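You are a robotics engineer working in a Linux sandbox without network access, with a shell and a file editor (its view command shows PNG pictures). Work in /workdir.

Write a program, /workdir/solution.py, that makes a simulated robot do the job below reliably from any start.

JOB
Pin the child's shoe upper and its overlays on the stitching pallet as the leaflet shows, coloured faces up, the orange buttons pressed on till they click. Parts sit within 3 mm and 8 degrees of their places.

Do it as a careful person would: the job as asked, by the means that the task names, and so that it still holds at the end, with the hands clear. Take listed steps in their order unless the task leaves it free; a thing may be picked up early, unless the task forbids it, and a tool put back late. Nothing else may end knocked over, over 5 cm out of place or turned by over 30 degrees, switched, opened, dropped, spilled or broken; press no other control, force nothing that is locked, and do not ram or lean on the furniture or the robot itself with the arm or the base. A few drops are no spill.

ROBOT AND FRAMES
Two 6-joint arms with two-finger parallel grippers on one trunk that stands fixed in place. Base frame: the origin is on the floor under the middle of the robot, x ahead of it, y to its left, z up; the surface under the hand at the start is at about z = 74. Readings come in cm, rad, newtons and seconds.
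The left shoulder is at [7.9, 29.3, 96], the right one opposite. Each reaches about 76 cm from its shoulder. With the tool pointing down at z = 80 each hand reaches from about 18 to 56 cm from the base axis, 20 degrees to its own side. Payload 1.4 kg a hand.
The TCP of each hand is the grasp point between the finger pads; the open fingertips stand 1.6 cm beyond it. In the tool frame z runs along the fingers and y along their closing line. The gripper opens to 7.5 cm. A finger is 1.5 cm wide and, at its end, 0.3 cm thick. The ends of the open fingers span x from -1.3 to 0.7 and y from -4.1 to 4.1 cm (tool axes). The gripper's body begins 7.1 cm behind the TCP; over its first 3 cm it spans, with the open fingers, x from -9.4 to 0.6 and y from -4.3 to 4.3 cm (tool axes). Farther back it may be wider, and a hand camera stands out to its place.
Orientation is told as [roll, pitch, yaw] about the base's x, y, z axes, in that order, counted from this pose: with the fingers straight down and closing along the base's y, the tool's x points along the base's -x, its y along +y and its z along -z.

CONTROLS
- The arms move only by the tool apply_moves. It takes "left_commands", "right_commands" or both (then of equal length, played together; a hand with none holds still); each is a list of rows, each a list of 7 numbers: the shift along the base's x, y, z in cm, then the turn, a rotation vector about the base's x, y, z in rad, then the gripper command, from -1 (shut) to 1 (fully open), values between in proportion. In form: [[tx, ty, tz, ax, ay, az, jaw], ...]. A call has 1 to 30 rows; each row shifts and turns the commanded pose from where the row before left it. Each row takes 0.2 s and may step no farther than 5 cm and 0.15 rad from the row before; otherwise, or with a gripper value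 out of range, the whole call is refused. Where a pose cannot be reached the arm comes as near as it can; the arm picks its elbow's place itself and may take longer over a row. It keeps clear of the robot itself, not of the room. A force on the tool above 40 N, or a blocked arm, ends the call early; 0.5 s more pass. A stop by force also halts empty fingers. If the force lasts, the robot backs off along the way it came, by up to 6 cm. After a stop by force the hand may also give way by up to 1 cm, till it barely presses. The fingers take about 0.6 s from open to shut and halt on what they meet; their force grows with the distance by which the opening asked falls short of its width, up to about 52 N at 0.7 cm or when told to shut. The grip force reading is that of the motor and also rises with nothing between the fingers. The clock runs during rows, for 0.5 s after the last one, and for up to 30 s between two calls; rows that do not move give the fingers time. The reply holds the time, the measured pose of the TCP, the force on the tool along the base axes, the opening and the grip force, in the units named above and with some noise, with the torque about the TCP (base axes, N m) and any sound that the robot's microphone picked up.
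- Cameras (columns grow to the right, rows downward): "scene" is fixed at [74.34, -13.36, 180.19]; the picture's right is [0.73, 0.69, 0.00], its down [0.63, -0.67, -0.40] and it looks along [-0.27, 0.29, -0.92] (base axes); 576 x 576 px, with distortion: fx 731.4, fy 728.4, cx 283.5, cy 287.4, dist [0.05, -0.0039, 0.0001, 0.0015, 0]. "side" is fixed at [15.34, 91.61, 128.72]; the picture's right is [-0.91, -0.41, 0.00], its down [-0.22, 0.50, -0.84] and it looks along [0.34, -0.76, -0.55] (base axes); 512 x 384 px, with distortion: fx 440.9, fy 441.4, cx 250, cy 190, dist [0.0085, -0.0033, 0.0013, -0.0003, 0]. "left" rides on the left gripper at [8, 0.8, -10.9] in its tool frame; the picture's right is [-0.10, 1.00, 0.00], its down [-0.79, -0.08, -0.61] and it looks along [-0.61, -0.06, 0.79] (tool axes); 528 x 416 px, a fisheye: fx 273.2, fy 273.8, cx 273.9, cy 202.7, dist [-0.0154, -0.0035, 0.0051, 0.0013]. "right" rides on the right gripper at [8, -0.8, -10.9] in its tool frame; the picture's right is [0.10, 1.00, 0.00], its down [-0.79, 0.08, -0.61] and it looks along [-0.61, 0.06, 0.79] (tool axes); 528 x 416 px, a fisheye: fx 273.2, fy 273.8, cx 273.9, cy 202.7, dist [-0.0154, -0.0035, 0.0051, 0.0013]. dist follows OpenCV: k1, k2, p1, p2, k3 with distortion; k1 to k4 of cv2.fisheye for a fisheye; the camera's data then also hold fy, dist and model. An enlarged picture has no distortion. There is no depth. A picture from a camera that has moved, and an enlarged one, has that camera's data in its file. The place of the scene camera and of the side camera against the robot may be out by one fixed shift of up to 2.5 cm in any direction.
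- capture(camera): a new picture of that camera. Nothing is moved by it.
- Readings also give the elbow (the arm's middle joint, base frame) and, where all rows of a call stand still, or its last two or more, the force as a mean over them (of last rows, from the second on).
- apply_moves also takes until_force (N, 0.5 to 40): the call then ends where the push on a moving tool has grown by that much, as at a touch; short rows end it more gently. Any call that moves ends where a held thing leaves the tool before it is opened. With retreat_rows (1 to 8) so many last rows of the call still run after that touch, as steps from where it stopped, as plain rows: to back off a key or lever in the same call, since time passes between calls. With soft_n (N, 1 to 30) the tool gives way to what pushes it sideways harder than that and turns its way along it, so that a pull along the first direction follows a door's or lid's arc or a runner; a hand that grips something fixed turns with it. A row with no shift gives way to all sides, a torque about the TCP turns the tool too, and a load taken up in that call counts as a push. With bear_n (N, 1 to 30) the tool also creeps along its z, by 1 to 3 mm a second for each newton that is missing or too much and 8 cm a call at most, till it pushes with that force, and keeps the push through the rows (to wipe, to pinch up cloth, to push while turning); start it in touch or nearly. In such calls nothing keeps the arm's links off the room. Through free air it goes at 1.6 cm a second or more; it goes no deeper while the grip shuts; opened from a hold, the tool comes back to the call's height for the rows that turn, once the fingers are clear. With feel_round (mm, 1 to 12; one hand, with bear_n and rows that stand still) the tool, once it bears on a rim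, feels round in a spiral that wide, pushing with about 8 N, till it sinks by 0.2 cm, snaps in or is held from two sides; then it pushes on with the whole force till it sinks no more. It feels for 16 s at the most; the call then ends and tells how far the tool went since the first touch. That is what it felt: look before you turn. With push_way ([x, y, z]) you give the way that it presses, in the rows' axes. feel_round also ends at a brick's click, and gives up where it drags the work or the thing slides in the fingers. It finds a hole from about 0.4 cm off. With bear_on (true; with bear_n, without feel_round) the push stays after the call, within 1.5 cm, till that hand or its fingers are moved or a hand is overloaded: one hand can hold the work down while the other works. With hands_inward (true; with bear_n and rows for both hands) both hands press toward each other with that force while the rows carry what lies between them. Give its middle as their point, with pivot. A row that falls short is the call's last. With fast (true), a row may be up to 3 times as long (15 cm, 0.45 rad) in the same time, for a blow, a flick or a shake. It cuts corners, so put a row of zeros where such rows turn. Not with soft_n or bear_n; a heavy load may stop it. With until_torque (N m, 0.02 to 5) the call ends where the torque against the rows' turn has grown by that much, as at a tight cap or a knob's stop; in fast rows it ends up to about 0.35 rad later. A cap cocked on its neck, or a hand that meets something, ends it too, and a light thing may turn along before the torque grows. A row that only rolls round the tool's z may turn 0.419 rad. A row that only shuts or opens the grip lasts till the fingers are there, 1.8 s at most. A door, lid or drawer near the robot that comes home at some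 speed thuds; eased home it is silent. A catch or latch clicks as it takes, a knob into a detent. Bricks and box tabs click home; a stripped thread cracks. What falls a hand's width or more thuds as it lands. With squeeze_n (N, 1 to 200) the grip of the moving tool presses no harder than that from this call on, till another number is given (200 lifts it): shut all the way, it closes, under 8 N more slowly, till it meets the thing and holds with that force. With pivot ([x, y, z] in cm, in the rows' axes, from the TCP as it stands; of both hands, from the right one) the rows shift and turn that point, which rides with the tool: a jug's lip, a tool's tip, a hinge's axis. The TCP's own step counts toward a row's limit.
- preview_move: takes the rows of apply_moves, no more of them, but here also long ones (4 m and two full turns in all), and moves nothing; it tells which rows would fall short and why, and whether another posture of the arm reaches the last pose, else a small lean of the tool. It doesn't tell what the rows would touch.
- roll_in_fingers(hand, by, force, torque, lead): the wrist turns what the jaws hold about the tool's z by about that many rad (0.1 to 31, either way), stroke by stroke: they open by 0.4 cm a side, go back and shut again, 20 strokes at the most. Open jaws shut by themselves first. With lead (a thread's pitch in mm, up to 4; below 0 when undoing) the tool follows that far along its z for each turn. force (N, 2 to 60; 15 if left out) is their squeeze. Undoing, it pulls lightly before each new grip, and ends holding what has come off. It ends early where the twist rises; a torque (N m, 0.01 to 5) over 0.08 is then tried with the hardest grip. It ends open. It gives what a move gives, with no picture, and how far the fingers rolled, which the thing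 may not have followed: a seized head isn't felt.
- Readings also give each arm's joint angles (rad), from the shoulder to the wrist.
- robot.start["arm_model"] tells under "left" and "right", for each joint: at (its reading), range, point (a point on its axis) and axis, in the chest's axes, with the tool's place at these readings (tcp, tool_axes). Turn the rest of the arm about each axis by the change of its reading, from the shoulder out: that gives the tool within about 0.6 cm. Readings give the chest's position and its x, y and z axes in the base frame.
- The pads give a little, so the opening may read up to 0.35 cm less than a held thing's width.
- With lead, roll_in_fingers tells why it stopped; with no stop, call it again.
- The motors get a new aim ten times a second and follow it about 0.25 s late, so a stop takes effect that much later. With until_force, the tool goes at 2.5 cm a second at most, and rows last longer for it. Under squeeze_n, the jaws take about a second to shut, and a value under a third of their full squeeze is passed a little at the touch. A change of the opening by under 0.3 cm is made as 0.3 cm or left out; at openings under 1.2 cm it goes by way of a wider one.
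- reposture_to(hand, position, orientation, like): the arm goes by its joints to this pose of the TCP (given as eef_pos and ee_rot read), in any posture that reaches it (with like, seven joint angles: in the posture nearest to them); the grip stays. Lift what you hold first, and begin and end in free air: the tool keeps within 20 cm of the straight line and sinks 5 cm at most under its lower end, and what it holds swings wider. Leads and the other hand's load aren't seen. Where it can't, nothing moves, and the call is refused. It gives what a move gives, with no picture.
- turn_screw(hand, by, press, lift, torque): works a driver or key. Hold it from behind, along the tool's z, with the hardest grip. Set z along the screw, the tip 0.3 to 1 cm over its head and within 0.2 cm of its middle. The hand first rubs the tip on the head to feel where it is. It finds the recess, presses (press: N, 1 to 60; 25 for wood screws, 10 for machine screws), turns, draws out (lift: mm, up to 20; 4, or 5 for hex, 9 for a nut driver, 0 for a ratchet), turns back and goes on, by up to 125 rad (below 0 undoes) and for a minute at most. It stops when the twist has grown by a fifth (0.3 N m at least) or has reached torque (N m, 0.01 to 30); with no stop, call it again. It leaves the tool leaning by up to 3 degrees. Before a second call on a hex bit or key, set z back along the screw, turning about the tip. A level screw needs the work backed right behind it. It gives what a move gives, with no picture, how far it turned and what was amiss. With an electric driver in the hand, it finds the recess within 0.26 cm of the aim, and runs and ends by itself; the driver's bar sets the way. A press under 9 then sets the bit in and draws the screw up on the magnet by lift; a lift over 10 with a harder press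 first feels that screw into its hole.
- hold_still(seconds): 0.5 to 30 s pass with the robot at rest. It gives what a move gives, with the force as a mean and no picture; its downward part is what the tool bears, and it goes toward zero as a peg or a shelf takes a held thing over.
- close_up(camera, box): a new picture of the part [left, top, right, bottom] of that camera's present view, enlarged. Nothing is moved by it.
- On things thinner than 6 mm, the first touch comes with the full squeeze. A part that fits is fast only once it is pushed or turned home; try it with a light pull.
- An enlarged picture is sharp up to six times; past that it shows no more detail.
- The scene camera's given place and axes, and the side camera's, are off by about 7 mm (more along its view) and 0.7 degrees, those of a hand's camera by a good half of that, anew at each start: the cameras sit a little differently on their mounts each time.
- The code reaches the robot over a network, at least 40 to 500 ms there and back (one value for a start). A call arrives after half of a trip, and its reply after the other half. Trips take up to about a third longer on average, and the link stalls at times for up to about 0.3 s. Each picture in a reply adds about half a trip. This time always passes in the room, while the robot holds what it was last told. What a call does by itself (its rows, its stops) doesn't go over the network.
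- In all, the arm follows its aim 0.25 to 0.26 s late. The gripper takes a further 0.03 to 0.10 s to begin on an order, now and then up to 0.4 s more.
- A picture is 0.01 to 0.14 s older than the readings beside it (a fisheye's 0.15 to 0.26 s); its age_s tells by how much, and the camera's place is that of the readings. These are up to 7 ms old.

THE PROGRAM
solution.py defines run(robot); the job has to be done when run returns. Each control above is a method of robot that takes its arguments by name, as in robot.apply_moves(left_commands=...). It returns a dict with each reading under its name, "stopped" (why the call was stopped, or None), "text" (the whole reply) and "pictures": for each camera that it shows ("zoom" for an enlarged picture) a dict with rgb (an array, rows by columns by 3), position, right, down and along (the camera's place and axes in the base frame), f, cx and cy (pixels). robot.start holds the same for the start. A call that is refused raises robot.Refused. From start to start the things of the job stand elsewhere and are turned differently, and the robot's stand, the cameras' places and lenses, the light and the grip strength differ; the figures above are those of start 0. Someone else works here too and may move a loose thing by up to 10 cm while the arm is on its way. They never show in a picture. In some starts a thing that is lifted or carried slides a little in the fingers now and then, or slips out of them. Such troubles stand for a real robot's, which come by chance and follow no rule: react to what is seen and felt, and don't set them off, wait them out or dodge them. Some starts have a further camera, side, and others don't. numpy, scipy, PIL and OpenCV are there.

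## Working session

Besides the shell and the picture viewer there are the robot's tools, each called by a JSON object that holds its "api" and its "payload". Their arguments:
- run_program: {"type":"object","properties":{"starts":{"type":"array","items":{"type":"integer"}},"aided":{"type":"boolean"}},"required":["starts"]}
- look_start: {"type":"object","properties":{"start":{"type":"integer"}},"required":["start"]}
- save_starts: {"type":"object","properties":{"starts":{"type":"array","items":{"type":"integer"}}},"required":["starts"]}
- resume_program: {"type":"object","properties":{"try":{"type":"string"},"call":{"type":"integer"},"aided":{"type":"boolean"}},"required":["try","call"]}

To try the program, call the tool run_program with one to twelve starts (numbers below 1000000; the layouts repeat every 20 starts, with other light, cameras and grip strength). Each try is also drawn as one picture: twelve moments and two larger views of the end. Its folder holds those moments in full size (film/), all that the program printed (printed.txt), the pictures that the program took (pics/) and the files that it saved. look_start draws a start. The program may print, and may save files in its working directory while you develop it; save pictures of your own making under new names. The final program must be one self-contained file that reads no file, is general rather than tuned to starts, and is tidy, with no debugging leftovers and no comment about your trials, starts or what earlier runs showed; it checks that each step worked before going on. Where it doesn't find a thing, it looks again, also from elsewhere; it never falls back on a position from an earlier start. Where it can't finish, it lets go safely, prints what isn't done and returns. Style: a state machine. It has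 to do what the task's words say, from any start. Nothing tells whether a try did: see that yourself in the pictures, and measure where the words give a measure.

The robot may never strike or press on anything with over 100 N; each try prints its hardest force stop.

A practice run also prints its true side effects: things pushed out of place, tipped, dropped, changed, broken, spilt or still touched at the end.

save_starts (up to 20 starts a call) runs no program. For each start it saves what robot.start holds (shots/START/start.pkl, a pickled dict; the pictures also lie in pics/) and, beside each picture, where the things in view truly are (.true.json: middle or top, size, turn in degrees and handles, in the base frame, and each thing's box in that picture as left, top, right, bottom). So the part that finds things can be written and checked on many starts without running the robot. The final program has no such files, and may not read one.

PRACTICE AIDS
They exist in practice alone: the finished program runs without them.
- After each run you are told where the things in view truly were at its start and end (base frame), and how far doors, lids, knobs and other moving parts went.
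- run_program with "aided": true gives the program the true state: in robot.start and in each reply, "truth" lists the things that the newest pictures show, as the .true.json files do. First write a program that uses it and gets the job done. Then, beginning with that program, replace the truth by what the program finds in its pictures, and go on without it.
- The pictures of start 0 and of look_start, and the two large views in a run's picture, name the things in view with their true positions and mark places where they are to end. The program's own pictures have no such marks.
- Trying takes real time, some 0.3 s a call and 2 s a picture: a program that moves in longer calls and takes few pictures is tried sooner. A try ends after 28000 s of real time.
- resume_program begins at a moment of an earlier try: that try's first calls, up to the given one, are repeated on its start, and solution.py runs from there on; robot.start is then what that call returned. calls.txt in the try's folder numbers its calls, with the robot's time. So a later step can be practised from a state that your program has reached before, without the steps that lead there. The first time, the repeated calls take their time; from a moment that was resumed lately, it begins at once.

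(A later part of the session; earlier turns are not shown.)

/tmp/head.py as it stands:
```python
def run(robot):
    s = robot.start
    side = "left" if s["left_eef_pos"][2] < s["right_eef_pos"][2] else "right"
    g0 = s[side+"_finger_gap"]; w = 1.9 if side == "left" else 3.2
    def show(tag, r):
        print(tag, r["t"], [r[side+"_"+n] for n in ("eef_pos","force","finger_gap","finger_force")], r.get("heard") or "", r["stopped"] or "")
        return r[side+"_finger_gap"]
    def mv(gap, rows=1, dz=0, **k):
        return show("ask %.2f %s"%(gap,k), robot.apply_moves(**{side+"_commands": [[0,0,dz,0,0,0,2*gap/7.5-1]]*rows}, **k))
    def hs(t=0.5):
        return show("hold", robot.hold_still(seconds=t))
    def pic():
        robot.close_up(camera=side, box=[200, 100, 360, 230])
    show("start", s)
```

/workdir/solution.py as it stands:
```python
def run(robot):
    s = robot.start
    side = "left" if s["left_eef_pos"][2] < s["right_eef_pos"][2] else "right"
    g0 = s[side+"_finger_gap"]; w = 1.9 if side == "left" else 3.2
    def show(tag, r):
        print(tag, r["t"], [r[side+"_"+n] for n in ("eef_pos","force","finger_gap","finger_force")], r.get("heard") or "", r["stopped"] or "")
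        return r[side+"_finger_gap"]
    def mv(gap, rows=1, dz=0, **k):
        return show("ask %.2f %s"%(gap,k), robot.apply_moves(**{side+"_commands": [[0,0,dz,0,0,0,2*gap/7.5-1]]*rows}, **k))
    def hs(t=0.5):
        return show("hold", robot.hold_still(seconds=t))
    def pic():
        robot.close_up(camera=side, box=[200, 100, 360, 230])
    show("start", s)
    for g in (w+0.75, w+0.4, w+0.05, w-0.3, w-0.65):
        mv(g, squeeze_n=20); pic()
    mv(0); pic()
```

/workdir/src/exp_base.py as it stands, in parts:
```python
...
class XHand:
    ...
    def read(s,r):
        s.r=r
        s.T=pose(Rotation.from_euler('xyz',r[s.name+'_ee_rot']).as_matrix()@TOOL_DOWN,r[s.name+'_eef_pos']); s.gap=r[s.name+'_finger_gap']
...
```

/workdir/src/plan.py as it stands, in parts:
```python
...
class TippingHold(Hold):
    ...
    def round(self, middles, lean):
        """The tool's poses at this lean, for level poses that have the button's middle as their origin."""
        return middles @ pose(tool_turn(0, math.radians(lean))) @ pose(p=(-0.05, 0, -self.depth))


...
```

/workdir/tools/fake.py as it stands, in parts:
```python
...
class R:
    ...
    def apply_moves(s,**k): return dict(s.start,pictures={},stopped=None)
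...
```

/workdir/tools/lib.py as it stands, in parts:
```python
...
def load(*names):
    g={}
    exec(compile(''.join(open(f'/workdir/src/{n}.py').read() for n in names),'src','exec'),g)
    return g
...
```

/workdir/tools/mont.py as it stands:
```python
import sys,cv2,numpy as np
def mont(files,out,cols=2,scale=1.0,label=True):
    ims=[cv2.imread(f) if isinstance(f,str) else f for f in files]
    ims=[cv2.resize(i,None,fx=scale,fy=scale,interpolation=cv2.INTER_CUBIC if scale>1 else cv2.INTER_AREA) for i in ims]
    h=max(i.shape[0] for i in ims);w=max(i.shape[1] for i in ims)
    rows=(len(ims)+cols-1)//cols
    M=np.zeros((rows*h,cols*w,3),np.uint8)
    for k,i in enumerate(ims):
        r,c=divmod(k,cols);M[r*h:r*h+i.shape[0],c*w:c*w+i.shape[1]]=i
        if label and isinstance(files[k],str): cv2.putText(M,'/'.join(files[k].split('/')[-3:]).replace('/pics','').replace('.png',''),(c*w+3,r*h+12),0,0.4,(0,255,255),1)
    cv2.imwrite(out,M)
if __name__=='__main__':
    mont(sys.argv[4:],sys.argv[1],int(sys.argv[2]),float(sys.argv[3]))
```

View /tmp/a.png

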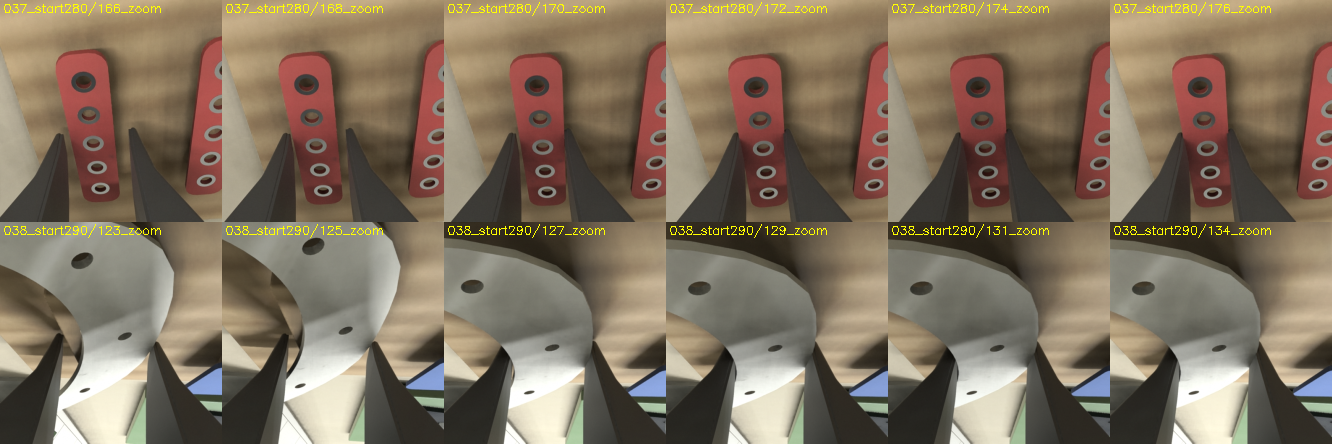

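```bash
cd /workdir; cat > tools/closes.py <<'E'
import pickle,glob,numpy as np,re
rows=[]
for f in sorted(glob.glob('runs/01[5-8]_*/rec.pkl')+glob.glob('runs/02[38]_*/rec.pkl')):
    st,log=pickle.load(open(f,'rb')); tr=open(f.replace('rec.pkl','trace.txt')).read().split('\n')
    base=int(tr[0].split()[0]); last=st
    gl={int(l.split()[0]):float(l.split()[-1]) for l in tr if ' gap ' in l and ' width ' in l}
    for i,(n,k,r) in enumerate(log):
        if k.get('squeeze_n')==20 and base+i+1 in gl:
            s='left' if 'left_commands' in k else 'right'
            d=np.array(r[s+'_eef_pos'])-last[s+'_eef_pos']
            rows.append((f[5:17],base+i+1,gl[base+i+1],r[s+'_finger_gap'],d[2],np.linalg.norm(d[:2]),last[s+'_joint angles'][3],np.linalg.norm(last[s+'_force']),np.linalg.norm(r[s+'_force']),r['t']-last['t']))
        if 'left_eef_pos' in r: last=r
pickle.dump(rows,open('/tmp/closes.pkl','wb'))
A=np.array([r[2:] for r in rows]); print(len(A))
for lo,hi in ((0,.4),(.4,.5),(.5,.6),(.6,.8),(.8,1.1),(1.1,1.5),(1.5,3)):
    m=(A[:,4]>=lo)&(A[:,4]<hi)
    if m.any(): print(lo,hi,m.sum(),'dz pct',np.percentile(A[m,2],[0,10,50,90,100]).round(2),'F',np.percentile(A[m,6],[50,90,100]).round(1),'dt',np.percentile(A[m,7],[50,90,100]).round(1),'bad',(abs(A[m,0]-A[m,1])>.45).sum())
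for r in rows:
    if abs(r[2]-r[3])>.45 or r[4]<-.4: print(r[0],r[1],np.round(r[2:],2))
E
python3 tools/closes.py
cat /tmp/head.py - > solution.py <<'E'
    hs(); hs(); hs()
    for i in range(4): mv(g0)
    hs(); hs()
    mv(g0, rows=5); hs()
    mv(g0+0.5); mv(g0); hs()
    mv(g0, squeeze_n=20); mv(g0-0.4, squeeze_n=20); hs()
E
```

```text
570
0 0.4 1 dz pct [0.27 0.27 0.27 0.27 0.27] F [3.5 3.5 3.5] dt [2.3 2.3 2.3] bad 0
0.4 0.5 3 dz pct [-0.17  0.    0.69  0.79  0.82] F [ 9.8 10.9 11.1] dt [2.  5.  5.7] bad 0
0.5 0.6 7 dz pct [-0.54 -0.44 -0.04  0.11  0.16] F [10.  13.8 14.6] dt [2.  2.4 2.6] bad 1
0.6 0.8 41 dz pct [-0.65 -0.52 -0.2  -0.03  0.05] F [ 3.9 14.8 16.7] dt [1.9 2.6 3.9] bad 3
0.8 1.1 125 dz pct [-0.54 -0.35 -0.17  0.01  0.15] F [ 4.1 13.5 16.3] dt [2.  2.4 6. ] bad 5
1.1 1.5 138 dz pct [-0.46 -0.25 -0.08  0.02  0.19] F [ 3.7  9.7 12.1] dt [1.9 2.3 2.8] bad 4
1.5 3 255 dz pct [-0.45 -0.15 -0.04  0.02  0.14] F [2.5 6.2 9.8] dt [1.9 2.3 3.9] bad 4
015_start143 90 [ 3.2   3.18 -0.55  0.22  0.74  1.45  6.1   1.6 ]
015_start143 289 [ 4.2   4.11 -0.43  0.13  1.    1.22  3.31  1.6 ]
015_start145 115 [ 3.2   3.19 -0.53  0.11  0.78  2.66  0.22  2.  ]
015_start145 380 [ 4.2   4.11 -0.42  0.05  0.69  3.39  0.6   1.9 ]
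015_start151 202 [ 1.8   1.7  -0.46  0.19  1.28  1.64  1.69  1.8 ]
016_start200 143 [ 1.8   1.73 -0.42  0.13  1.38  0.63  8.71  1.8 ]
016_start201 168 [ 1.8   1.71 -0.43  0.13  1.    0.9   1.77  1.9 ]
016_start203 284 [ 4.2   4.09 -0.65  0.15  0.62  1.94  2.39  1.7 ]
016_start206 215 [ 1.8   1.72 -0.44  0.13  1.02  1.36  9.27  2.  ]
016_start206 320 [ 4.2   4.13 -0.51  0.13  0.84  3.73  2.46  2.2 ]
016_start210 90 [ 3.15  3.02 -0.45  0.07  0.79  3.76  2.45  2.  ]
017_start210 194 [ 3.17  0.07 -0.22  0.16  1.51  2.46  1.3   3.6 ]
017_start210 268 [ 3.17  0.36 -0.17  0.08  1.91  0.91  0.91  3.9 ]
018_start213 95 [ 2.65  0.   -0.03  0.25  0.72  2.88 16.67  2.2 ]
018_start213 126 [ 3.17  1.14 -0.19  0.23  0.76  4.53  2.74  2.7 ]
018_start215 146 [ 1.8   1.7  -0.54  0.14  0.94  2.18  1.3   1.9 ]
018_start217 88 [ 2.65  2.55 -0.54  0.16  0.55  0.9   2.58  2.  ]
018_start217 685 [ 2.    0.    0.07  0.09  0.55  3.09 10.01  2.6 ]
023_start304 250 [ 1.8   1.73 -0.51  0.18  0.95  3.14 13.56  2.1 ]
023_start304 498 [ 1.8   0.   -0.02  0.29  1.24  2.74  3.09  2.6 ]
023_start304 525 [1.8  0.   0.03 0.07 0.98 3.78 3.41 2.4 ]
023_start307 1345 [ 4.2   2.01 -0.25  0.53  0.95  1.84  3.05  6.  ]
023_start311 120 [ 3.17  3.13 -0.48  0.14  0.76  1.09 12.56  1.8 ]
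023_start313 167 [ 3.15  0.21 -0.27  0.06  0.82  2.79  0.83  3.8 ]
023_start316 667 [ 1.8   0.   -0.09  0.33  0.94  4.27  1.77  2.9 ]
023_start316 762 [1.8  0.   0.05 0.25 0.92 3.75 1.29 2.4 ]
023_start316 916 [1.8  0.   0.01 0.2  0.66 5.41 4.9  2.4 ]
028_start261 98 [ 3.2   3.18 -0.52  0.13  0.68  1.42  3.13  1.8 ]
028_start263 213 [ 1.8   1.71 -0.58  0.18  0.76  1.06  1.24  1.6 ]
028_start265 319 [ 1.8   0.   -0.45  0.16  1.6   6.13  6.62  2.  ]
028_start265 448 [ 1.8   0.77 -0.33  0.16  1.33  8.71  6.58  1.9 ]
028_start265 593 [ 1.8   0.15 -0.33  0.56  1.56  6.35  8.38  1.7 ]
028_start274 509 [ 1.8   0.21 -0.42  0.15  1.22  4.46  4.33  1.9 ]
028_start277 223 [1.8  0.71 0.19 0.31 1.43 6.59 6.51 1.8 ]
```

{"api": "resume_program", "payload": {"try": "030_start290", "call": 97}}

```text
start 290: the program ran to its end; ended at 234 s after 17 calls; force stops 0; side effects: none; picture: runs/039_start290/film.png
truly, at the start (base frame, cm): stitching pallet middle [45.8, 11.0, 75.2], turned -91.0 degrees; mesh vamp middle [47.3, 40.5, 75.9], turned -95.0 degrees; toe cap middle [61.6, -11.4, 75.7], turned -84.0 degrees; eyestay middle [48.4, -12.7, 75.7], turned 6.0 degrees; side panel middle [53.6, -7.8, 75.7], turned 96.0 degrees; eyestay middle [43.4, -13.2, 75.7], turned 6.0 degrees; side panel middle [54.5, -16.5, 75.7], turned -84.0 degrees; clamp button middle [35.3, 26.5, 74.6], turned 23.0 degrees; clamp button middle [33.1, 36.7, 74.6], turned -45.0 degrees; clamp button middle [32.7, -16.0, 74.6], turned -56.0 degrees; last heel middle [40.5, -29.0, 77.0], turned -98.0 degrees; overlay board middle [52.9, -12.3, 74.8], turned -84.0 degrees; instep block middle [54.3, -29.1, 75.3], turned -84.0 degrees; last thimble middle [38.0, -46.2,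 77.3], turned -90.0 degrees; vamp rest middle [46.8, 40.6, 74.8], turned -95.0 degrees; parts block middle [38.0, -49.0, 76.1], turned -90.0 degrees
truly, at the end (base frame, cm): stitching pallet middle [45.8, 11.0, 75.2], turned -91.0 degrees; mesh vamp middle [46.3, 11.0, 75.2], turned -90.0 degrees; toe cap middle [61.6, -11.4, 75.7], turned -84.0 degrees; eyestay middle [48.4, -12.7, 75.7], turned 6.0 degrees; side panel middle [53.6, -7.7, 75.7], turned 96.0 degrees; eyestay middle [43.4, -13.2, 75.7], turned 6.0 degrees; side panel middle [54.5, -16.5, 75.7], turned -84.0 degrees; clamp button middle [35.3, 26.5, 74.6], turned 23.0 degrees; clamp button middle [33.1, 36.7, 74.6], turned -45.0 degrees; clamp button middle [32.7, -16.0, 74.6], turned -56.0 degrees; overlay board middle [52.9, -12.2, 74.8], turned -84.0 degrees; instep block middle [54.3, -29.1, 75.3], turned -84.0 degrees; last heel middle [40.5, -29.0, 77.0], turned -98.0 degrees; cleat middle [37.5, 58.4, 75.7], turned -90.0 degrees; leaflet middle [73.1, 20.4, 87.3], turned -88.0 degrees; short stud middle [37.5, 63.6, 75.8], turned -90.0 degrees
start 211.9 [[61.72, -9.2, 78.28], [-7.4, -1.5, 0.3], 4.7, 0.1]  
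hold 213.3 [[61.73, -9.19, 78.29], [-7.3, -1.1, -0.5], 4.7, 0.0]  
hold 214.7 [[61.73, -9.19, 78.3], [-6.8, -2.6, 0.7], 4.7, 0.0]  
hold 216.0 [[61.74, -9.18, 78.3], [-6.6, -0.9, 0.2], 4.7, 0.0]  
ask 4.70 {} 217.0 [[61.74, -9.18, 78.31], [-6.3, -1.4, 0.0], 4.7, 0.0]  
ask 4.70 {} 218.1 [[61.74, -9.17, 78.31], [-7.3, -2.0, 0.9], 4.7, 0.0]  
ask 4.70 {} 219.1 [[61.75, -9.17, 78.32], [-7.5, -1.3, 0.7], 4.7, 0.0]  
ask 4.70 {} 220.1 [[61.75, -9.17, 78.32], [-6.5, -1.8, -0.3], 4.7, 0.0]  
hold 221.5 [[61.76, -9.16, 78.33], [-6.0, -1.2, 1.1], 4.7, 0.0]  
hold 222.8 [[61.76, -9.16, 78.33], [-5.5, -1.7, 0.5], 4.7, 0.0]  
ask 4.70 {} 224.6 [[61.77, -9.17, 78.31], [-5.6, -1.1, 0.3], 4.7, 0.1]  
hold 225.9 [[61.77, -9.17, 78.31], [-5.2, -0.9, 0.9], 4.7, 0.2]  
ask 5.20 {} 227.0 [[60.99, -9.36, 77.3], [-30.1, -7.6, 0.5], 5.2, 0.1]  
ask 4.70 {} 228.1 [[61.35, -9.25, 77.3], [10.5, 2.0, -1.3], 4.7, 0.1]  
hold 229.4 [[61.41, -9.22, 77.41], [11.3, 1.9, 0.4], 4.68, 0.0]  
ask 4.70 {'squeeze_n': 20} 230.6 [[61.41, -9.22, 77.41], [12.2, 1.9, 0.3], 4.68, 0.1]  
ask 4.30 {'squeeze_n': 20} 232.1 [[61.27, -9.21, 77.58], [-3.9, -1.0, -0.1], 4.38, 0.1]  
hold 233.5 [[61.27, -9.2, 77.58], [-3.8, -1.2, -1.0], 4.38, 0.1]
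```

```bash
cd /workdir; cat >> /tmp/head.py <<'E'
    def ramp(a, b, n, dz=0.0, tail=0, **k):
        rows=[[0,0,dz*(-1)**i,0,0,0,2*(a+(b-a)*min(1,(i+1)/n))/7.5-1] for i in range(n+tail)]
        return show("ramp %.2f>%.2f n%d dz%g %s"%(a,b,n,dz,k), robot.apply_moves(**{side+"_commands": rows}, **k))
E
cat /tmp/head.py - > solution.py <<'E'
    ramp(g0, g0+1, 1, 0.01, 1); hs()
    ramp(g0+1, g0, 1, 0.01, 1); hs()
    ramp(g0, g0+1, 4, 0.01); hs()
    ramp(g0+1, g0, 4, 0.01); hs()
    ramp(g0, g0+1, 1, 0.06, 3); hs()
    ramp(g0+1, g0, 4, 0.0); hs()
E
```

```text
(no output)
```

{"api": "resume_program", "payload": {"try": "030_start290", "call": 97}}

```text
start 290: the program ran to its end; ended at 231 s after 12 calls; force stops 0; side effects: none; picture: runs/040_start290/film.png
truly, at the start (base frame, cm): stitching pallet middle [45.8, 11.0, 75.2], turned -91.0 degrees; mesh vamp middle [47.3, 40.5, 75.9], turned -95.0 degrees; toe cap middle [61.6, -11.4, 75.7], turned -84.0 degrees; eyestay middle [48.4, -12.7, 75.7], turned 6.0 degrees; side panel middle [53.6, -7.8, 75.7], turned 96.0 degrees; eyestay middle [43.4, -13.2, 75.7], turned 6.0 degrees; side panel middle [54.5, -16.5, 75.7], turned -84.0 degrees; clamp button middle [35.3, 26.5, 74.6], turned 23.0 degrees; clamp button middle [33.1, 36.7, 74.6], turned -45.0 degrees; clamp button middle [32.7, -16.0, 74.6], turned -56.0 degrees; last heel middle [40.5, -29.0, 77.0], turned -98.0 degrees; overlay board middle [52.9, -12.3, 74.8], turned -84.0 degrees; instep block middle [54.3, -29.1, 75.3], turned -84.0 degrees; last thimble middle [38.0, -46.2, 77.3], turned -90.0 degrees; vamp rest middle [46.8, 40.6, 74.8], turned -95.0 degrees; parts block middle [38.0, -49.0, 76.1],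 turned -90.0 degrees
truly, at the end (base frame, cm): stitching pallet middle [45.8, 11.0, 75.2], turned -91.0 degrees; mesh vamp middle [46.3, 11.0, 75.2], turned -90.0 degrees; toe cap middle [61.6, -11.4, 75.7], turned -84.0 degrees; eyestay middle [48.4, -12.7, 75.7], turned 6.0 degrees; side panel middle [53.6, -7.7, 75.7], turned 96.0 degrees; eyestay middle [43.4, -13.2, 75.7], turned 6.0 degrees; side panel middle [54.5, -16.5, 75.7], turned -84.0 degrees; clamp button middle [35.3, 26.5, 74.6], turned 23.0 degrees; clamp button middle [33.1, 36.7, 74.6], turned -45.0 degrees; clamp button middle [32.7, -16.0, 74.6], turned -56.0 degrees; overlay board middle [52.9, -12.2, 74.8], turned -84.0 degrees; instep block middle [54.3, -29.1, 75.3], turned -84.0 degrees; last heel middle [40.5, -29.0, 77.0], turned -98.0 degrees; leaflet middle [73.1, 20.4, 87.3], turned -88.0 degrees; cleat middle [37.5, 58.4, 75.7], turned -90.0 degrees; short stud middle [37.5, 63.6, 75.8], turned -90.0 degrees
start 211.9 [[61.72, -9.2, 78.28], [-7.4, -1.5, 0.3], 4.7, 0.1]  
ramp 4.70>5.70 n1 dz0.01 {} 213.4 [[61.0, -9.39, 77.32], [-25.5, -5.0, 0.4], 5.7, 0.0]  
hold 214.8 [[60.99, -9.39, 77.31], [-26.0, -5.2, 0.4], 5.7, 0.0]  
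ramp 5.70>4.70 n1 dz0.01 {} 216.3 [[61.29, -9.26, 77.42], [-0.5, -0.8, -0.6], 4.7, 0.1]  
hold 217.6 [[61.29, -9.25, 77.42], [-0.5, -0.3, -0.9], 4.7, 0.0]  
ramp 4.70>5.70 n4 dz0.01 {} 219.2 [[61.49, -9.23, 77.98], [-13.3, -2.4, -1.3], 5.7, 0.0]  
hold 220.5 [[61.49, -9.22, 77.97], [-15.3, -2.9, 0.4], 5.7, 0.0]  
ramp 5.70>4.70 n4 dz0.01 {} 222.8 [[61.47, -9.21, 77.54], [8.5, 2.5, -0.6], 4.6, 0.0]  
hold 224.1 [[61.45, -9.22, 77.52], [8.9, 1.8, -0.3], 4.6, 0.1]  
ramp 4.70>5.70 n1 dz0.06 {} 226.0 [[61.5, -9.15, 77.67], [7.5, 1.0, -0.4], 5.7, 0.0]  
hold 227.3 [[61.5, -9.15, 77.67], [7.0, 2.0, -0.8], 5.7, 0.1]  
ramp 5.70>4.70 n4 dz0 {} 229.6 [[61.5, -9.15, 77.78], [8.2, 2.1, -1.4], 4.6, 0.0]  
hold 231.0 [[61.48, -9.15, 77.76], [7.3, 1.1, -0.3], 4.6, 0.0]
```

```bash
cd /workdir; sed -i 's/        return r\[side+"_finger_gap"\]/        Z.append(r[side+"_eef_pos"][2]); return r[side+"_finger_gap"]/; s/^    def show/    Z=[]\n    def show/' /tmp/head.py
cat /tmp/head.py - > solution.py <<'E'
    for k in range(10): mv(g0-0.4*(1-k%2))
    mv(g0, dz=Z[0]-0.13-Z[-1]); hs()
    for k in range(4): mv(g0-0.4*(1-k%2))
    for g in (w+0.75, w+0.4, w+0.05, w-0.3, w-0.65):
        mv(g, squeeze_n=20)
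    mv(0); pic()
E
```

```text
(no output)
```

{"api": "resume_program", "payload": {"try": "030_start290", "call": 97}}

```text
start 290: the program ran to its end; ended at 239 s after 23 calls; force stops 1, the hardest at 40 N; side effects: pallet toe is still touched; picture: runs/041_start290/film.png
truly, at the start (base frame, cm): stitching pallet middle [45.8, 11.0, 75.2], turned -91.0 degrees; mesh vamp middle [47.3, 40.5, 75.9], turned -95.0 degrees; toe cap middle [61.6, -11.4, 75.7], turned -84.0 degrees; eyestay middle [48.4, -12.7, 75.7], turned 6.0 degrees; side panel middle [53.6, -7.8, 75.7], turned 96.0 degrees; eyestay middle [43.4, -13.2, 75.7], turned 6.0 degrees; side panel middle [54.5, -16.5, 75.7], turned -84.0 degrees; clamp button middle [35.3, 26.5, 74.6], turned 23.0 degrees; clamp button middle [33.1, 36.7, 74.6], turned -45.0 degrees; clamp button middle [32.7, -16.0, 74.6], turned -56.0 degrees; last heel middle [40.5, -29.0, 77.0], turned -98.0 degrees; overlay board middle [52.9, -12.3, 74.8], turned -84.0 degrees; instep block middle [54.3, -29.1, 75.3], turned -84.0 degrees; last thimble middle [38.0, -46.2, 77.3], turned -90.0 degrees; vamp rest middle [46.8, 40.6, 74.8], turned -95.0 degrees; parts block middle [38.0, -49.0, 76.1], turned -90.0 degrees
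truly, at the end (base frame, cm): stitching pallet middle [45.8, 11.0, 75.2], turned -91.0 degrees; mesh vamp middle [46.3, 11.0, 75.2], turned -90.0 degrees; toe cap middle [61.3, -11.4, 75.8], turned -84.0 degrees; eyestay middle [48.2, -12.7, 75.7], turned 6.0 degrees; side panel middle [53.4, -7.8, 75.7], turned 96.0 degrees; eyestay middle [43.2, -13.2, 75.7], turned 6.0 degrees; side panel middle [54.3, -16.5, 75.7], turned -84.0 degrees; clamp button middle [35.3, 26.5, 74.6], turned 23.0 degrees; clamp button middle [33.1, 36.7, 74.6], turned -45.0 degrees; clamp button middle [32.7, -16.0, 74.6], turned -56.0 degrees; overlay board middle [52.7, -12.3, 74.8], turned -84.0 degrees; instep block middle [54.3, -29.1, 75.3], turned -84.0 degrees; last heel middle [40.5, -29.0, 77.0], turned -98.0 degrees; leaflet middle [73.1, 20.4, 87.3], turned -88.0 degrees; cleat middle [37.5, 58.4, 75.7], turned -90.0 degrees; short stud middle [37.5, 63.6, 75.8], turned -90.0 degrees
start 211.9 [[61.72, -9.2, 78.28], [-7.4, -1.5, 0.3], 4.7, 0.1]  
ask 4.30 {} 213.0 [[60.94, -9.43, 77.3], [-34.2, -7.2, 0.4], 4.32, 0.5]  
ask 4.70 {} 214.5 [[61.23, -9.28, 77.38], [-11.9, -3.4, -0.2], 4.72, 0.0]  
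ask 4.30 {} 215.8 [[61.37, -9.27, 77.42], [1.2, 0.5, -0.5], 4.32, 0.0]  
ask 4.70 {} 217.4 [[61.43, -9.22, 77.55], [6.0, 0.3, -0.4], 4.72, 0.0]  
ask 4.30 {} 218.4 [[61.55, -9.24, 77.9], [-3.6, -1.5, 0.0], 4.32, 0.1]  
ask 4.70 {} 219.7 [[60.84, -9.39, 77.15], [-11.9, -2.6, -0.2], 4.7, 0.1]  
ask 4.30 {} 220.8 [[61.31, -9.24, 77.44], [1.5, 1.0, -0.9], 4.32, 0.0]  
ask 4.70 {} 221.9 [[61.48, -9.2, 77.61], [5.1, -0.1, -1.0], 4.72, 0.0]  
ask 4.30 {} 222.9 [[61.16, -9.3, 77.62], [-28.1, -7.2, -0.4], 4.32, 0.6]  
ask 4.70 {} 224.4 [[61.0, -9.33, 77.33], [-19.7, -4.5, -0.2], 4.72, 0.1]  
ask 4.70 {} 225.8 [[60.88, -9.41, 77.09], [9.7, 2.5, -1.1], 4.72, 0.0]  stopped in row 1 (right hand): the force on the tool passed its limit at 40 N (the readings are from after the stop); the commanded pose is now the measured one
hold 227.1 [[61.03, -9.37, 77.38], [12.9, 2.2, 0.7], 4.72, 0.1]  
ask 4.30 {} 228.4 [[61.2, -9.26, 78.06], [-13.3, -3.6, 1.5], 4.32, 0.1]  
ask 4.70 {} 229.9 [[61.19, -9.35, 77.85], [3.6, 0.9, 0.4], 4.72, 0.1]  
ask 4.30 {} 231.2 [[61.39, -9.28, 78.32], [-5.2, -1.0, 1.0], 4.32, 0.0]  
ask 4.70 {} 232.2 [[61.23, -9.35, 77.91], [5.5, 0.5, 0.4], 4.72, 0.0]  
ask 3.95 {'squeeze_n': 20} 233.4 [[61.23, -9.4, 78.02], [-13.4, -2.8, 1.5], 4.12, 0.0]  
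ask 3.60 {'squeeze_n': 20} 234.7 [[61.11, -9.32, 77.59], [10.4, 1.3, -0.5], 3.56, 0.1]  
ask 3.25 {'squeeze_n': 20} 235.7 [[61.14, -9.33, 77.86], [-14.8, -2.6, 0.7], 3.28, 1.8]  
ask 2.90 {'squeeze_n': 20} 236.7 [[61.08, -9.31, 77.63], [2.2, 0.5, -0.4], 3.2, 16.8]  
ask 2.55 {'squeeze_n': 20} 237.7 [[61.09, -9.37, 77.56], [8.7, 1.2, -0.5], 3.2, 17.8]  
ask 0.00 {} 238.8 [[61.08, -9.37, 77.55], [8.4, 1.7, 0.3], 3.2, 17.3]
```

{"api": "resume_program", "payload": {"try": "030_start280", "call": 139}}

```text
start 280: the program ran to its end; ended at 289 s after 23 calls; force stops 0; side effects: pallet stay1 is still touched; picture: runs/042_start280/film.png
truly, at the start (base frame, cm): stitching pallet middle [46.1, 23.2, 75.2], turned -90.0 degrees; mesh vamp middle [49.4, 48.4, 75.9], turned -96.0 degrees; toe cap middle [58.6, -0.8, 75.7], turned -91.0 degrees; eyestay middle [45.3, -0.6, 75.7], turned -1.0 degrees; side panel middle [51.1, 3.7, 75.7], turned 89.0 degrees; eyestay middle [40.3, -0.5, 75.7], turned -1.0 degrees; side panel middle [50.9, -5.1, 75.7], turned -91.0 degrees; clamp button middle [36.3, 49.6, 74.6], turned 86.0 degrees; clamp button middle [33.6, 0.9, 74.6], turned -170.0 degrees; clamp button middle [32.4, 6.6, 74.6], turned -66.0 degrees; thumb screw middle [38.0, -41.8, 77.3], turned -90.0 degrees; last thimble middle [38.0, -36.2, 77.3], turned -90.0 degrees; parts block middle [38.0, -39.0, 76.1], turned -90.0 degrees; last forepart middle [45.5, -59.2, 76.2], turned -86.0 degrees; last stand middle [52.5, -39.0, 75.7], turned -180.0 degrees; cleat middle [37.5, 68.4, 75.7], turned -90.0 degrees
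truly, at the end (base frame, cm): stitching pallet middle [46.1, 23.2, 75.2], turned -90.0 degrees; mesh vamp middle [46.6, 23.1, 75.2], turned -90.0 degrees; toe cap middle [40.4, 23.3, 75.5], turned -90.0 degrees; eyestay middle [45.3, -0.6, 75.7], turned -1.0 degrees; side panel middle [51.1, 3.7, 75.7], turned 89.0 degrees; eyestay middle [40.5, -0.5, 75.8], turned -1.0 degrees; side panel middle [50.9, -5.1, 75.7], turned -91.0 degrees; clamp button middle [36.3, 49.6, 74.6], turned 86.0 degrees; clamp button middle [33.6, 0.9, 74.6], turned -170.0 degrees; clamp button middle [32.4, 6.6, 74.6], turned -66.0 degrees; overlay board middle [49.8, -0.7, 74.8], turned -91.0 degrees; last heel middle [40.5, -19.0, 77.0], turned -98.0 degrees; instep block middle [54.3, -19.1, 75.3], turned -84.0 degrees; last thimble middle [38.0, -36.2, 77.3], turned -90.0 degrees; thumb screw middle [38.0, -41.8, 77.3], turned -90.0 degrees; parts block middle [38.0, -39.0, 76.1], turned -90.0 degrees
start 266.1 [[40.25, -1.04, 77.44], [0.4, 0.9, 1.2], 3.48, 0.0]  
ask 3.08 {} 267.0 [[40.11, -1.07, 77.32], [-5.8, 5.3, 1.2], 3.08, 0.0]  
ask 3.48 {} 267.9 [[40.27, -1.01, 77.36], [0.2, -1.0, 0.8], 3.48, 0.1]  
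ask 3.08 {} 269.3 [[40.27, -1.0, 77.27], [0.5, -0.4, 0.2], 3.08, 0.2]  
ask 3.48 {} 270.4 [[40.25, -0.99, 77.26], [-1.4, 1.4, 0.6], 3.48, 0.1]  
ask 3.08 {} 271.3 [[40.27, -0.96, 77.25], [-1.3, 1.5, 0.6], 3.08, 0.0]  
ask 3.48 {} 272.2 [[40.29, -0.96, 77.2], [-0.3, -0.5, 0.3], 3.48, 0.2]  
ask 3.08 {} 273.1 [[40.26, -0.94, 77.2], [-1.5, 0.1, 0.3], 3.08, 0.1]  
ask 3.48 {} 274.0 [[40.28, -0.92, 77.17], [0.1, -0.4, 0.2], 3.48, 0.1]  
ask 3.08 {} 274.9 [[40.28, -0.92, 77.16], [-0.9, 0.9, 0.2], 3.08, 0.0]  
ask 3.48 {} 275.8 [[40.26, -0.94, 77.16], [-0.1, -0.3, 0.2], 3.48, 0.1]  
ask 3.48 {} 276.7 [[40.28, -0.91, 77.19], [1.4, -0.4, 0.1], 3.48, 0.1]  
hold 277.9 [[40.28, -0.91, 77.17], [1.7, -0.5, -0.2], 3.48, 0.2]  
ask 3.08 {} 278.8 [[40.26, -0.93, 77.17], [0.2, 0.2, 0.1], 3.08, 0.1]  
ask 3.48 {} 279.7 [[40.27, -0.91, 77.16], [0.8, -1.5, -0.3], 3.48, 0.1]  
ask 3.08 {} 280.6 [[40.25, -0.93, 77.16], [-0.3, 0.5, -1.1], 3.08, 0.1]  
ask 3.48 {} 281.7 [[40.27, -0.9, 77.16], [0.8, -1.4, -0.5], 3.48, 0.0]  
ask 2.65 {'squeeze_n': 20} 283.0 [[40.25, -0.92, 77.17], [-0.4, 0.7, -0.7], 2.68, 0.1]  
ask 2.30 {'squeeze_n': 20} 284.4 [[40.25, -0.93, 77.16], [0.0, 0.3, -0.6], 2.28, 0.1]  
ask 1.95 {'squeeze_n': 20} 285.3 [[40.27, -0.9, 77.16], [0.2, -1.2, -1.2], 1.98, 0.1]  
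ask 1.60 {'squeeze_n': 20} 286.2 [[40.25, -0.92, 77.16], [-0.6, -0.2, -0.4], 1.75, 8.6]  
ask 1.25 {'squeeze_n': 20} 287.3 [[40.24, -0.93, 77.16], [0.9, 0.0, 0.3], 1.71, 18.7]  
ask 0.00 {} 288.2 [[40.24, -0.93, 77.16], [0.3, -0.4, 0.0], 1.71, 19.3]
```

```bash
cd /workdir; cat /tmp/head.py - > solution.py <<'E'
    mv(0, squeeze_n=5); pic()
    mv(0, squeeze_n=20); pic()
    for k in range(3):
        mv(g0); mv(0, squeeze_n=5)
    pic()
E
```

```text
(no output)
```

{"api": "resume_program", "payload": {"try": "030_start290", "call": 97}}

```text
start 290: the program ran to its end; ended at 242 s after 11 calls; force stops 0; side effects: pallet board is still touched; pallet toe is still touched; picture: runs/043_start290/film.png
truly, at the start (base frame, cm): stitching pallet middle [45.8, 11.0, 75.2], turned -91.0 degrees; mesh vamp middle [47.3, 40.5, 75.9], turned -95.0 degrees; toe cap middle [61.6, -11.4, 75.7], turned -84.0 degrees; eyestay middle [48.4, -12.7, 75.7], turned 6.0 degrees; side panel middle [53.6, -7.8, 75.7], turned 96.0 degrees; eyestay middle [43.4, -13.2, 75.7], turned 6.0 degrees; side panel middle [54.5, -16.5, 75.7], turned -84.0 degrees; clamp button middle [35.3, 26.5, 74.6], turned 23.0 degrees; clamp button middle [33.1, 36.7, 74.6], turned -45.0 degrees; clamp button middle [32.7, -16.0, 74.6], turned -56.0 degrees; last heel middle [40.5, -29.0, 77.0], turned -98.0 degrees; overlay board middle [52.9, -12.3, 74.8], turned -84.0 degrees; instep block middle [54.3, -29.1, 75.3], turned -84.0 degrees; last thimble middle [38.0, -46.2, 77.3], turned -90.0 degrees; vamp rest middle [46.8, 40.6, 74.8], turned -95.0 degrees; parts block middle [38.0, -49.0, 76.1], turned -90.0 degrees
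truly, at the end (base frame, cm): stitching pallet middle [45.8, 11.0, 75.2], turned -91.0 degrees; mesh vamp middle [46.3, 11.0, 75.2], turned -90.0 degrees; toe cap middle [59.0, -11.6, 77.4], turned -96.0 degrees; eyestay middle [47.6, -10.3, 75.7], turned -5.0 degrees; side panel middle [53.7, -6.4, 75.7], turned 84.0 degrees; eyestay middle [42.6, -9.8, 75.7], turned -5.0 degrees; side panel middle [52.9, -15.2, 75.7], turned -95.0 degrees; clamp button middle [35.3, 26.5, 74.6], turned 23.0 degrees; clamp button middle [33.1, 36.7, 74.6], turned -45.0 degrees; clamp button middle [32.7, -16.0, 74.6], turned -56.0 degrees; overlay board middle [51.9, -10.6, 74.8], turned -95.0 degrees; instep block middle [54.3, -29.1, 75.3], turned -84.0 degrees; last heel middle [40.5, -29.0, 77.0], turned -98.0 degrees; leaflet middle [73.1, 20.4, 87.3], turned -88.0 degrees; cleat middle [37.5, 58.4, 75.7], turned -90.0 degrees; short stud middle [37.5, 63.6, 75.8], turned -90.0 degrees
start 211.9 [[61.72, -9.2, 78.28], [-7.4, -1.5, 0.3], 4.7, 0.1]  
ask 0.00 {'squeeze_n': 5} 217.8 [[61.59, -9.18, 78.12], [11.2, 1.9, 1.1], 1.98, 3.6]  
ask 0.00 {'squeeze_n': 20} 219.9 [[61.74, -9.15, 78.09], [2.2, 1.2, 1.4], 1.76, 16.6]  
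ask 4.70 {} 221.7 [[61.72, -9.14, 78.11], [6.1, 1.5, 0.0], 4.66, 0.0]  
ask 0.00 {'squeeze_n': 5} 227.6 [[61.3, -9.28, 77.45], [-9.9, -3.1, -1.1], 1.8, 8.6]  
ask 4.70 {} 228.8 [[61.38, -9.21, 77.39], [11.5, 1.6, -0.4], 4.72, 0.1]  
ask 0.00 {'squeeze_n': 5} 234.7 [[61.43, -9.15, 77.86], [11.6, 2.2, 1.4], 1.8, 4.7]  
ask 4.70 {} 235.9 [[61.73, -9.1, 78.35], [-6.5, -1.2, 1.1], 4.72, 0.0]  
ask 0.00 {'squeeze_n': 5} 241.8 [[61.51, -9.08, 77.95], [-2.6, -2.2, 0.8], 1.78, 8.4]
```

{"api": "resume_program", "payload": {"try": "030_start280", "call": 139}}

```text
start 280: the program ran to its end; ended at 281 s after 11 calls; force stops 0; side effects: pallet stay1 is still touched; picture: runs/044_start280/film.png
truly, at the start (base frame, cm): stitching pallet middle [46.1, 23.2, 75.2], turned -90.0 degrees; mesh vamp middle [49.4, 48.4, 75.9], turned -96.0 degrees; toe cap middle [58.6, -0.8, 75.7], turned -91.0 degrees; eyestay middle [45.3, -0.6, 75.7], turned -1.0 degrees; side panel middle [51.1, 3.7, 75.7], turned 89.0 degrees; eyestay middle [40.3, -0.5, 75.7], turned -1.0 degrees; side panel middle [50.9, -5.1, 75.7], turned -91.0 degrees; clamp button middle [36.3, 49.6, 74.6], turned 86.0 degrees; clamp button middle [33.6, 0.9, 74.6], turned -170.0 degrees; clamp button middle [32.4, 6.6, 74.6], turned -66.0 degrees; thumb screw middle [38.0, -41.8, 77.3], turned -90.0 degrees; last thimble middle [38.0, -36.2, 77.3], turned -90.0 degrees; parts block middle [38.0, -39.0, 76.1], turned -90.0 degrees; last forepart middle [45.5, -59.2, 76.2], turned -86.0 degrees; last stand middle [52.5, -39.0, 75.7], turned -180.0 degrees; cleat middle [37.5, 68.4, 75.7], turned -90.0 degrees
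truly, at the end (base frame, cm): stitching pallet middle [46.1, 23.2, 75.2], turned -90.0 degrees; mesh vamp middle [46.6, 23.1, 75.2], turned -90.0 degrees; toe cap middle [40.4, 23.3, 75.5], turned -90.0 degrees; eyestay middle [45.3, -0.6, 75.7], turned -1.0 degrees; side panel middle [51.1, 3.7, 75.7], turned 89.0 degrees; eyestay middle [40.4, -0.6, 75.7], turned -1.0 degrees; side panel middle [50.9, -5.1, 75.7], turned -91.0 degrees; clamp button middle [36.3, 49.6, 74.6], turned 86.0 degrees; clamp button middle [33.6, 0.9, 74.6], turned -170.0 degrees; clamp button middle [32.4, 6.6, 74.6], turned -66.0 degrees; overlay board middle [49.8, -0.7, 74.8], turned -91.0 degrees; last heel middle [40.5, -19.0, 77.0], turned -98.0 degrees; instep block middle [54.3, -19.1, 75.3], turned -84.0 degrees; last thimble middle [38.0, -36.2, 77.3], turned -90.0 degrees; thumb screw middle [38.0, -41.8, 77.3], turned -90.0 degrees; parts block middle [38.0, -39.0, 76.1], turned -90.0 degrees
start 266.1 [[40.25, -1.04, 77.44], [0.4, 0.9, 1.2], 3.48, 0.0]  
ask 0.00 {'squeeze_n': 5} 268.2 [[40.28, -0.95, 77.24], [-1.5, 1.1, 0.0], 1.75, 8.4]  
ask 0.00 {'squeeze_n': 20} 269.9 [[40.33, -0.99, 77.24], [1.0, -1.6, 0.6], 1.71, 18.7]  
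ask 3.48 {} 271.4 [[40.25, -0.91, 77.07], [0.8, -0.3, -0.7], 3.51, 0.0]  
ask 0.00 {'squeeze_n': 5} 273.4 [[40.26, -0.9, 77.07], [0.7, -0.5, 0.6], 1.77, 3.6]  
ask 3.48 {} 274.5 [[40.24, -0.92, 77.06], [-1.0, 0.0, 0.3], 3.48, 0.1]  
ask 0.00 {'squeeze_n': 5} 277.2 [[40.27, -0.96, 77.2], [0.0, 0.2, 0.0], 1.77, 6.2]  
ask 3.48 {} 278.3 [[40.25, -0.92, 77.16], [0.9, -0.4, 0.0], 3.46, 0.1]  
ask 0.00 {'squeeze_n': 5} 280.2 [[40.28, -0.92, 77.17], [-0.7, 0.4, 0.0], 1.77, 5.0]
```

```bash
cd /workdir; cat /tmp/head.py - > solution.py <<'E'
    mv(w-0.5, squeeze_n=20); pic()
    mv(g0); pic()
E
```

```text
(no output)
```

{"api": "resume_program", "payload": {"try": "030_start290", "call": 97}}

```text
start 290: the program ran to its end; ended at 217 s after 4 calls; force stops 0; side effects: none; picture: runs/045_start290/film.png
truly, at the start (base frame, cm): stitching pallet middle [45.8, 11.0, 75.2], turned -91.0 degrees; mesh vamp middle [47.3, 40.5, 75.9], turned -95.0 degrees; toe cap middle [61.6, -11.4, 75.7], turned -84.0 degrees; eyestay middle [48.4, -12.7, 75.7], turned 6.0 degrees; side panel middle [53.6, -7.8, 75.7], turned 96.0 degrees; eyestay middle [43.4, -13.2, 75.7], turned 6.0 degrees; side panel middle [54.5, -16.5, 75.7], turned -84.0 degrees; clamp button middle [35.3, 26.5, 74.6], turned 23.0 degrees; clamp button middle [33.1, 36.7, 74.6], turned -45.0 degrees; clamp button middle [32.7, -16.0, 74.6], turned -56.0 degrees; last heel middle [40.5, -29.0, 77.0], turned -98.0 degrees; overlay board middle [52.9, -12.3, 74.8], turned -84.0 degrees; instep block middle [54.3, -29.1, 75.3], turned -84.0 degrees; last thimble middle [38.0, -46.2, 77.3], turned -90.0 degrees; vamp rest middle [46.8, 40.6, 74.8], turned -95.0 degrees; parts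 block middle [38.0, -49.0, 76.1], turned -90.0 degrees
truly, at the end (base frame, cm): stitching pallet middle [45.8, 11.0, 75.2], turned -91.0 degrees; mesh vamp middle [46.3, 11.0, 75.2], turned -90.0 degrees; toe cap middle [61.0, -11.6, 75.7], turned -88.0 degrees; eyestay middle [48.1, -12.7, 75.7], turned 6.0 degrees; side panel middle [53.3, -7.8, 75.7], turned 96.0 degrees; eyestay middle [43.1, -13.2, 75.7], turned 6.0 degrees; side panel middle [54.2, -16.5, 75.7], turned -84.0 degrees; clamp button middle [35.3, 26.5, 74.6], turned 23.0 degrees; clamp button middle [33.1, 36.7, 74.6], turned -45.0 degrees; clamp button middle [32.7, -16.0, 74.6], turned -56.0 degrees; overlay board middle [52.5, -12.3, 74.8], turned -84.0 degrees; instep block middle [54.3, -29.1, 75.3], turned -84.0 degrees; last heel middle [40.5, -29.0, 77.0], turned -98.0 degrees; leaflet middle [73.1, 20.4, 87.3], turned -88.0 degrees; cleat middle [37.5, 58.4, 75.7], turned -90.0 degrees; short stud middle [37.5, 63.6, 75.8], turned -90.0 degrees
start 211.9 [[61.72, -9.2, 78.28], [-7.4, -1.5, 0.3], 4.7, 0.1]  
ask 2.70 {'squeeze_n': 20} 214.6 [[61.47, -9.16, 77.59], [4.9, 0.9, -0.8], 2.64, 0.0]  
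ask 4.70 {} 216.3 [[61.48, -9.19, 77.6], [4.7, 1.4, -0.8], 4.76, 0.1]
```

{"api": "resume_program", "payload": {"try": "030_start280", "call": 139}}

```text
start 280: the program ran to its end; ended at 270 s after 4 calls; force stops 0; side effects: none; picture: runs/046_start280/film.png
truly, at the start (base frame, cm): stitching pallet middle [46.1, 23.2, 75.2], turned -90.0 degrees; mesh vamp middle [49.4, 48.4, 75.9], turned -96.0 degrees; toe cap middle [58.6, -0.8, 75.7], turned -91.0 degrees; eyestay middle [45.3, -0.6, 75.7], turned -1.0 degrees; side panel middle [51.1, 3.7, 75.7], turned 89.0 degrees; eyestay middle [40.3, -0.5, 75.7], turned -1.0 degrees; side panel middle [50.9, -5.1, 75.7], turned -91.0 degrees; clamp button middle [36.3, 49.6, 74.6], turned 86.0 degrees; clamp button middle [33.6, 0.9, 74.6], turned -170.0 degrees; clamp button middle [32.4, 6.6, 74.6], turned -66.0 degrees; thumb screw middle [38.0, -41.8, 77.3], turned -90.0 degrees; last thimble middle [38.0, -36.2, 77.3], turned -90.0 degrees; parts block middle [38.0, -39.0, 76.1], turned -90.0 degrees; last forepart middle [45.5, -59.2, 76.2], turned -86.0 degrees; last stand middle [52.5, -39.0, 75.7], turned -180.0 degrees; cleat middle [37.5, 68.4, 75.7], turned -90.0 degrees
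truly, at the end (base frame, cm): stitching pallet middle [46.1, 23.2, 75.2], turned -90.0 degrees; mesh vamp middle [46.6, 23.1, 75.2], turned -90.0 degrees; toe cap middle [40.4, 23.3, 75.5], turned -90.0 degrees; eyestay middle [45.3, -0.6, 75.7], turned -1.0 degrees; side panel middle [51.1, 3.7, 75.7], turned 89.0 degrees; eyestay middle [40.5, -0.5, 75.7], turned -1.0 degrees; side panel middle [50.9, -5.1, 75.7], turned -91.0 degrees; clamp button middle [36.3, 49.6, 74.6], turned 86.0 degrees; clamp button middle [33.6, 0.9, 74.6], turned -170.0 degrees; clamp button middle [32.4, 6.6, 74.6], turned -66.0 degrees; overlay board middle [49.8, -0.7, 74.8], turned -91.0 degrees; last heel middle [40.5, -19.0, 77.0], turned -98.0 degrees; instep block middle [54.3, -19.1, 75.3], turned -84.0 degrees; last thimble middle [38.0, -36.2, 77.3], turned -90.0 degrees; thumb screw middle [38.0, -41.8, 77.3], turned -90.0 degrees; parts block middle [38.0, -39.0, 76.1], turned -90.0 degrees
start 266.1 [[40.25, -1.04, 77.44], [0.4, 0.9, 1.2], 3.48, 0.0]  
ask 1.40 {'squeeze_n': 20} 267.8 [[40.2, -0.96, 76.99], [1.1, -1.3, -0.3], 1.48, 0.0]  
ask 3.48 {} 269.2 [[40.21, -0.93, 76.99], [-0.6, -0.3, 0.0], 3.48, 0.1]
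```

```bash
cd /workdir; python3 tools/mont.py /tmp/a.png 5 0.42 $(ls runs/043_start290/pics/*_zoom.png | sort | tail -3) $(ls runs/045_start290/pics/*_zoom.png | sort | tail -2) $(ls runs/044_start280/pics/*_zoom.png | sort | tail -3)  $(ls runs/046_start280/pics/*_zoom.png | sort | tail -2)
```

```text
(no output)
```

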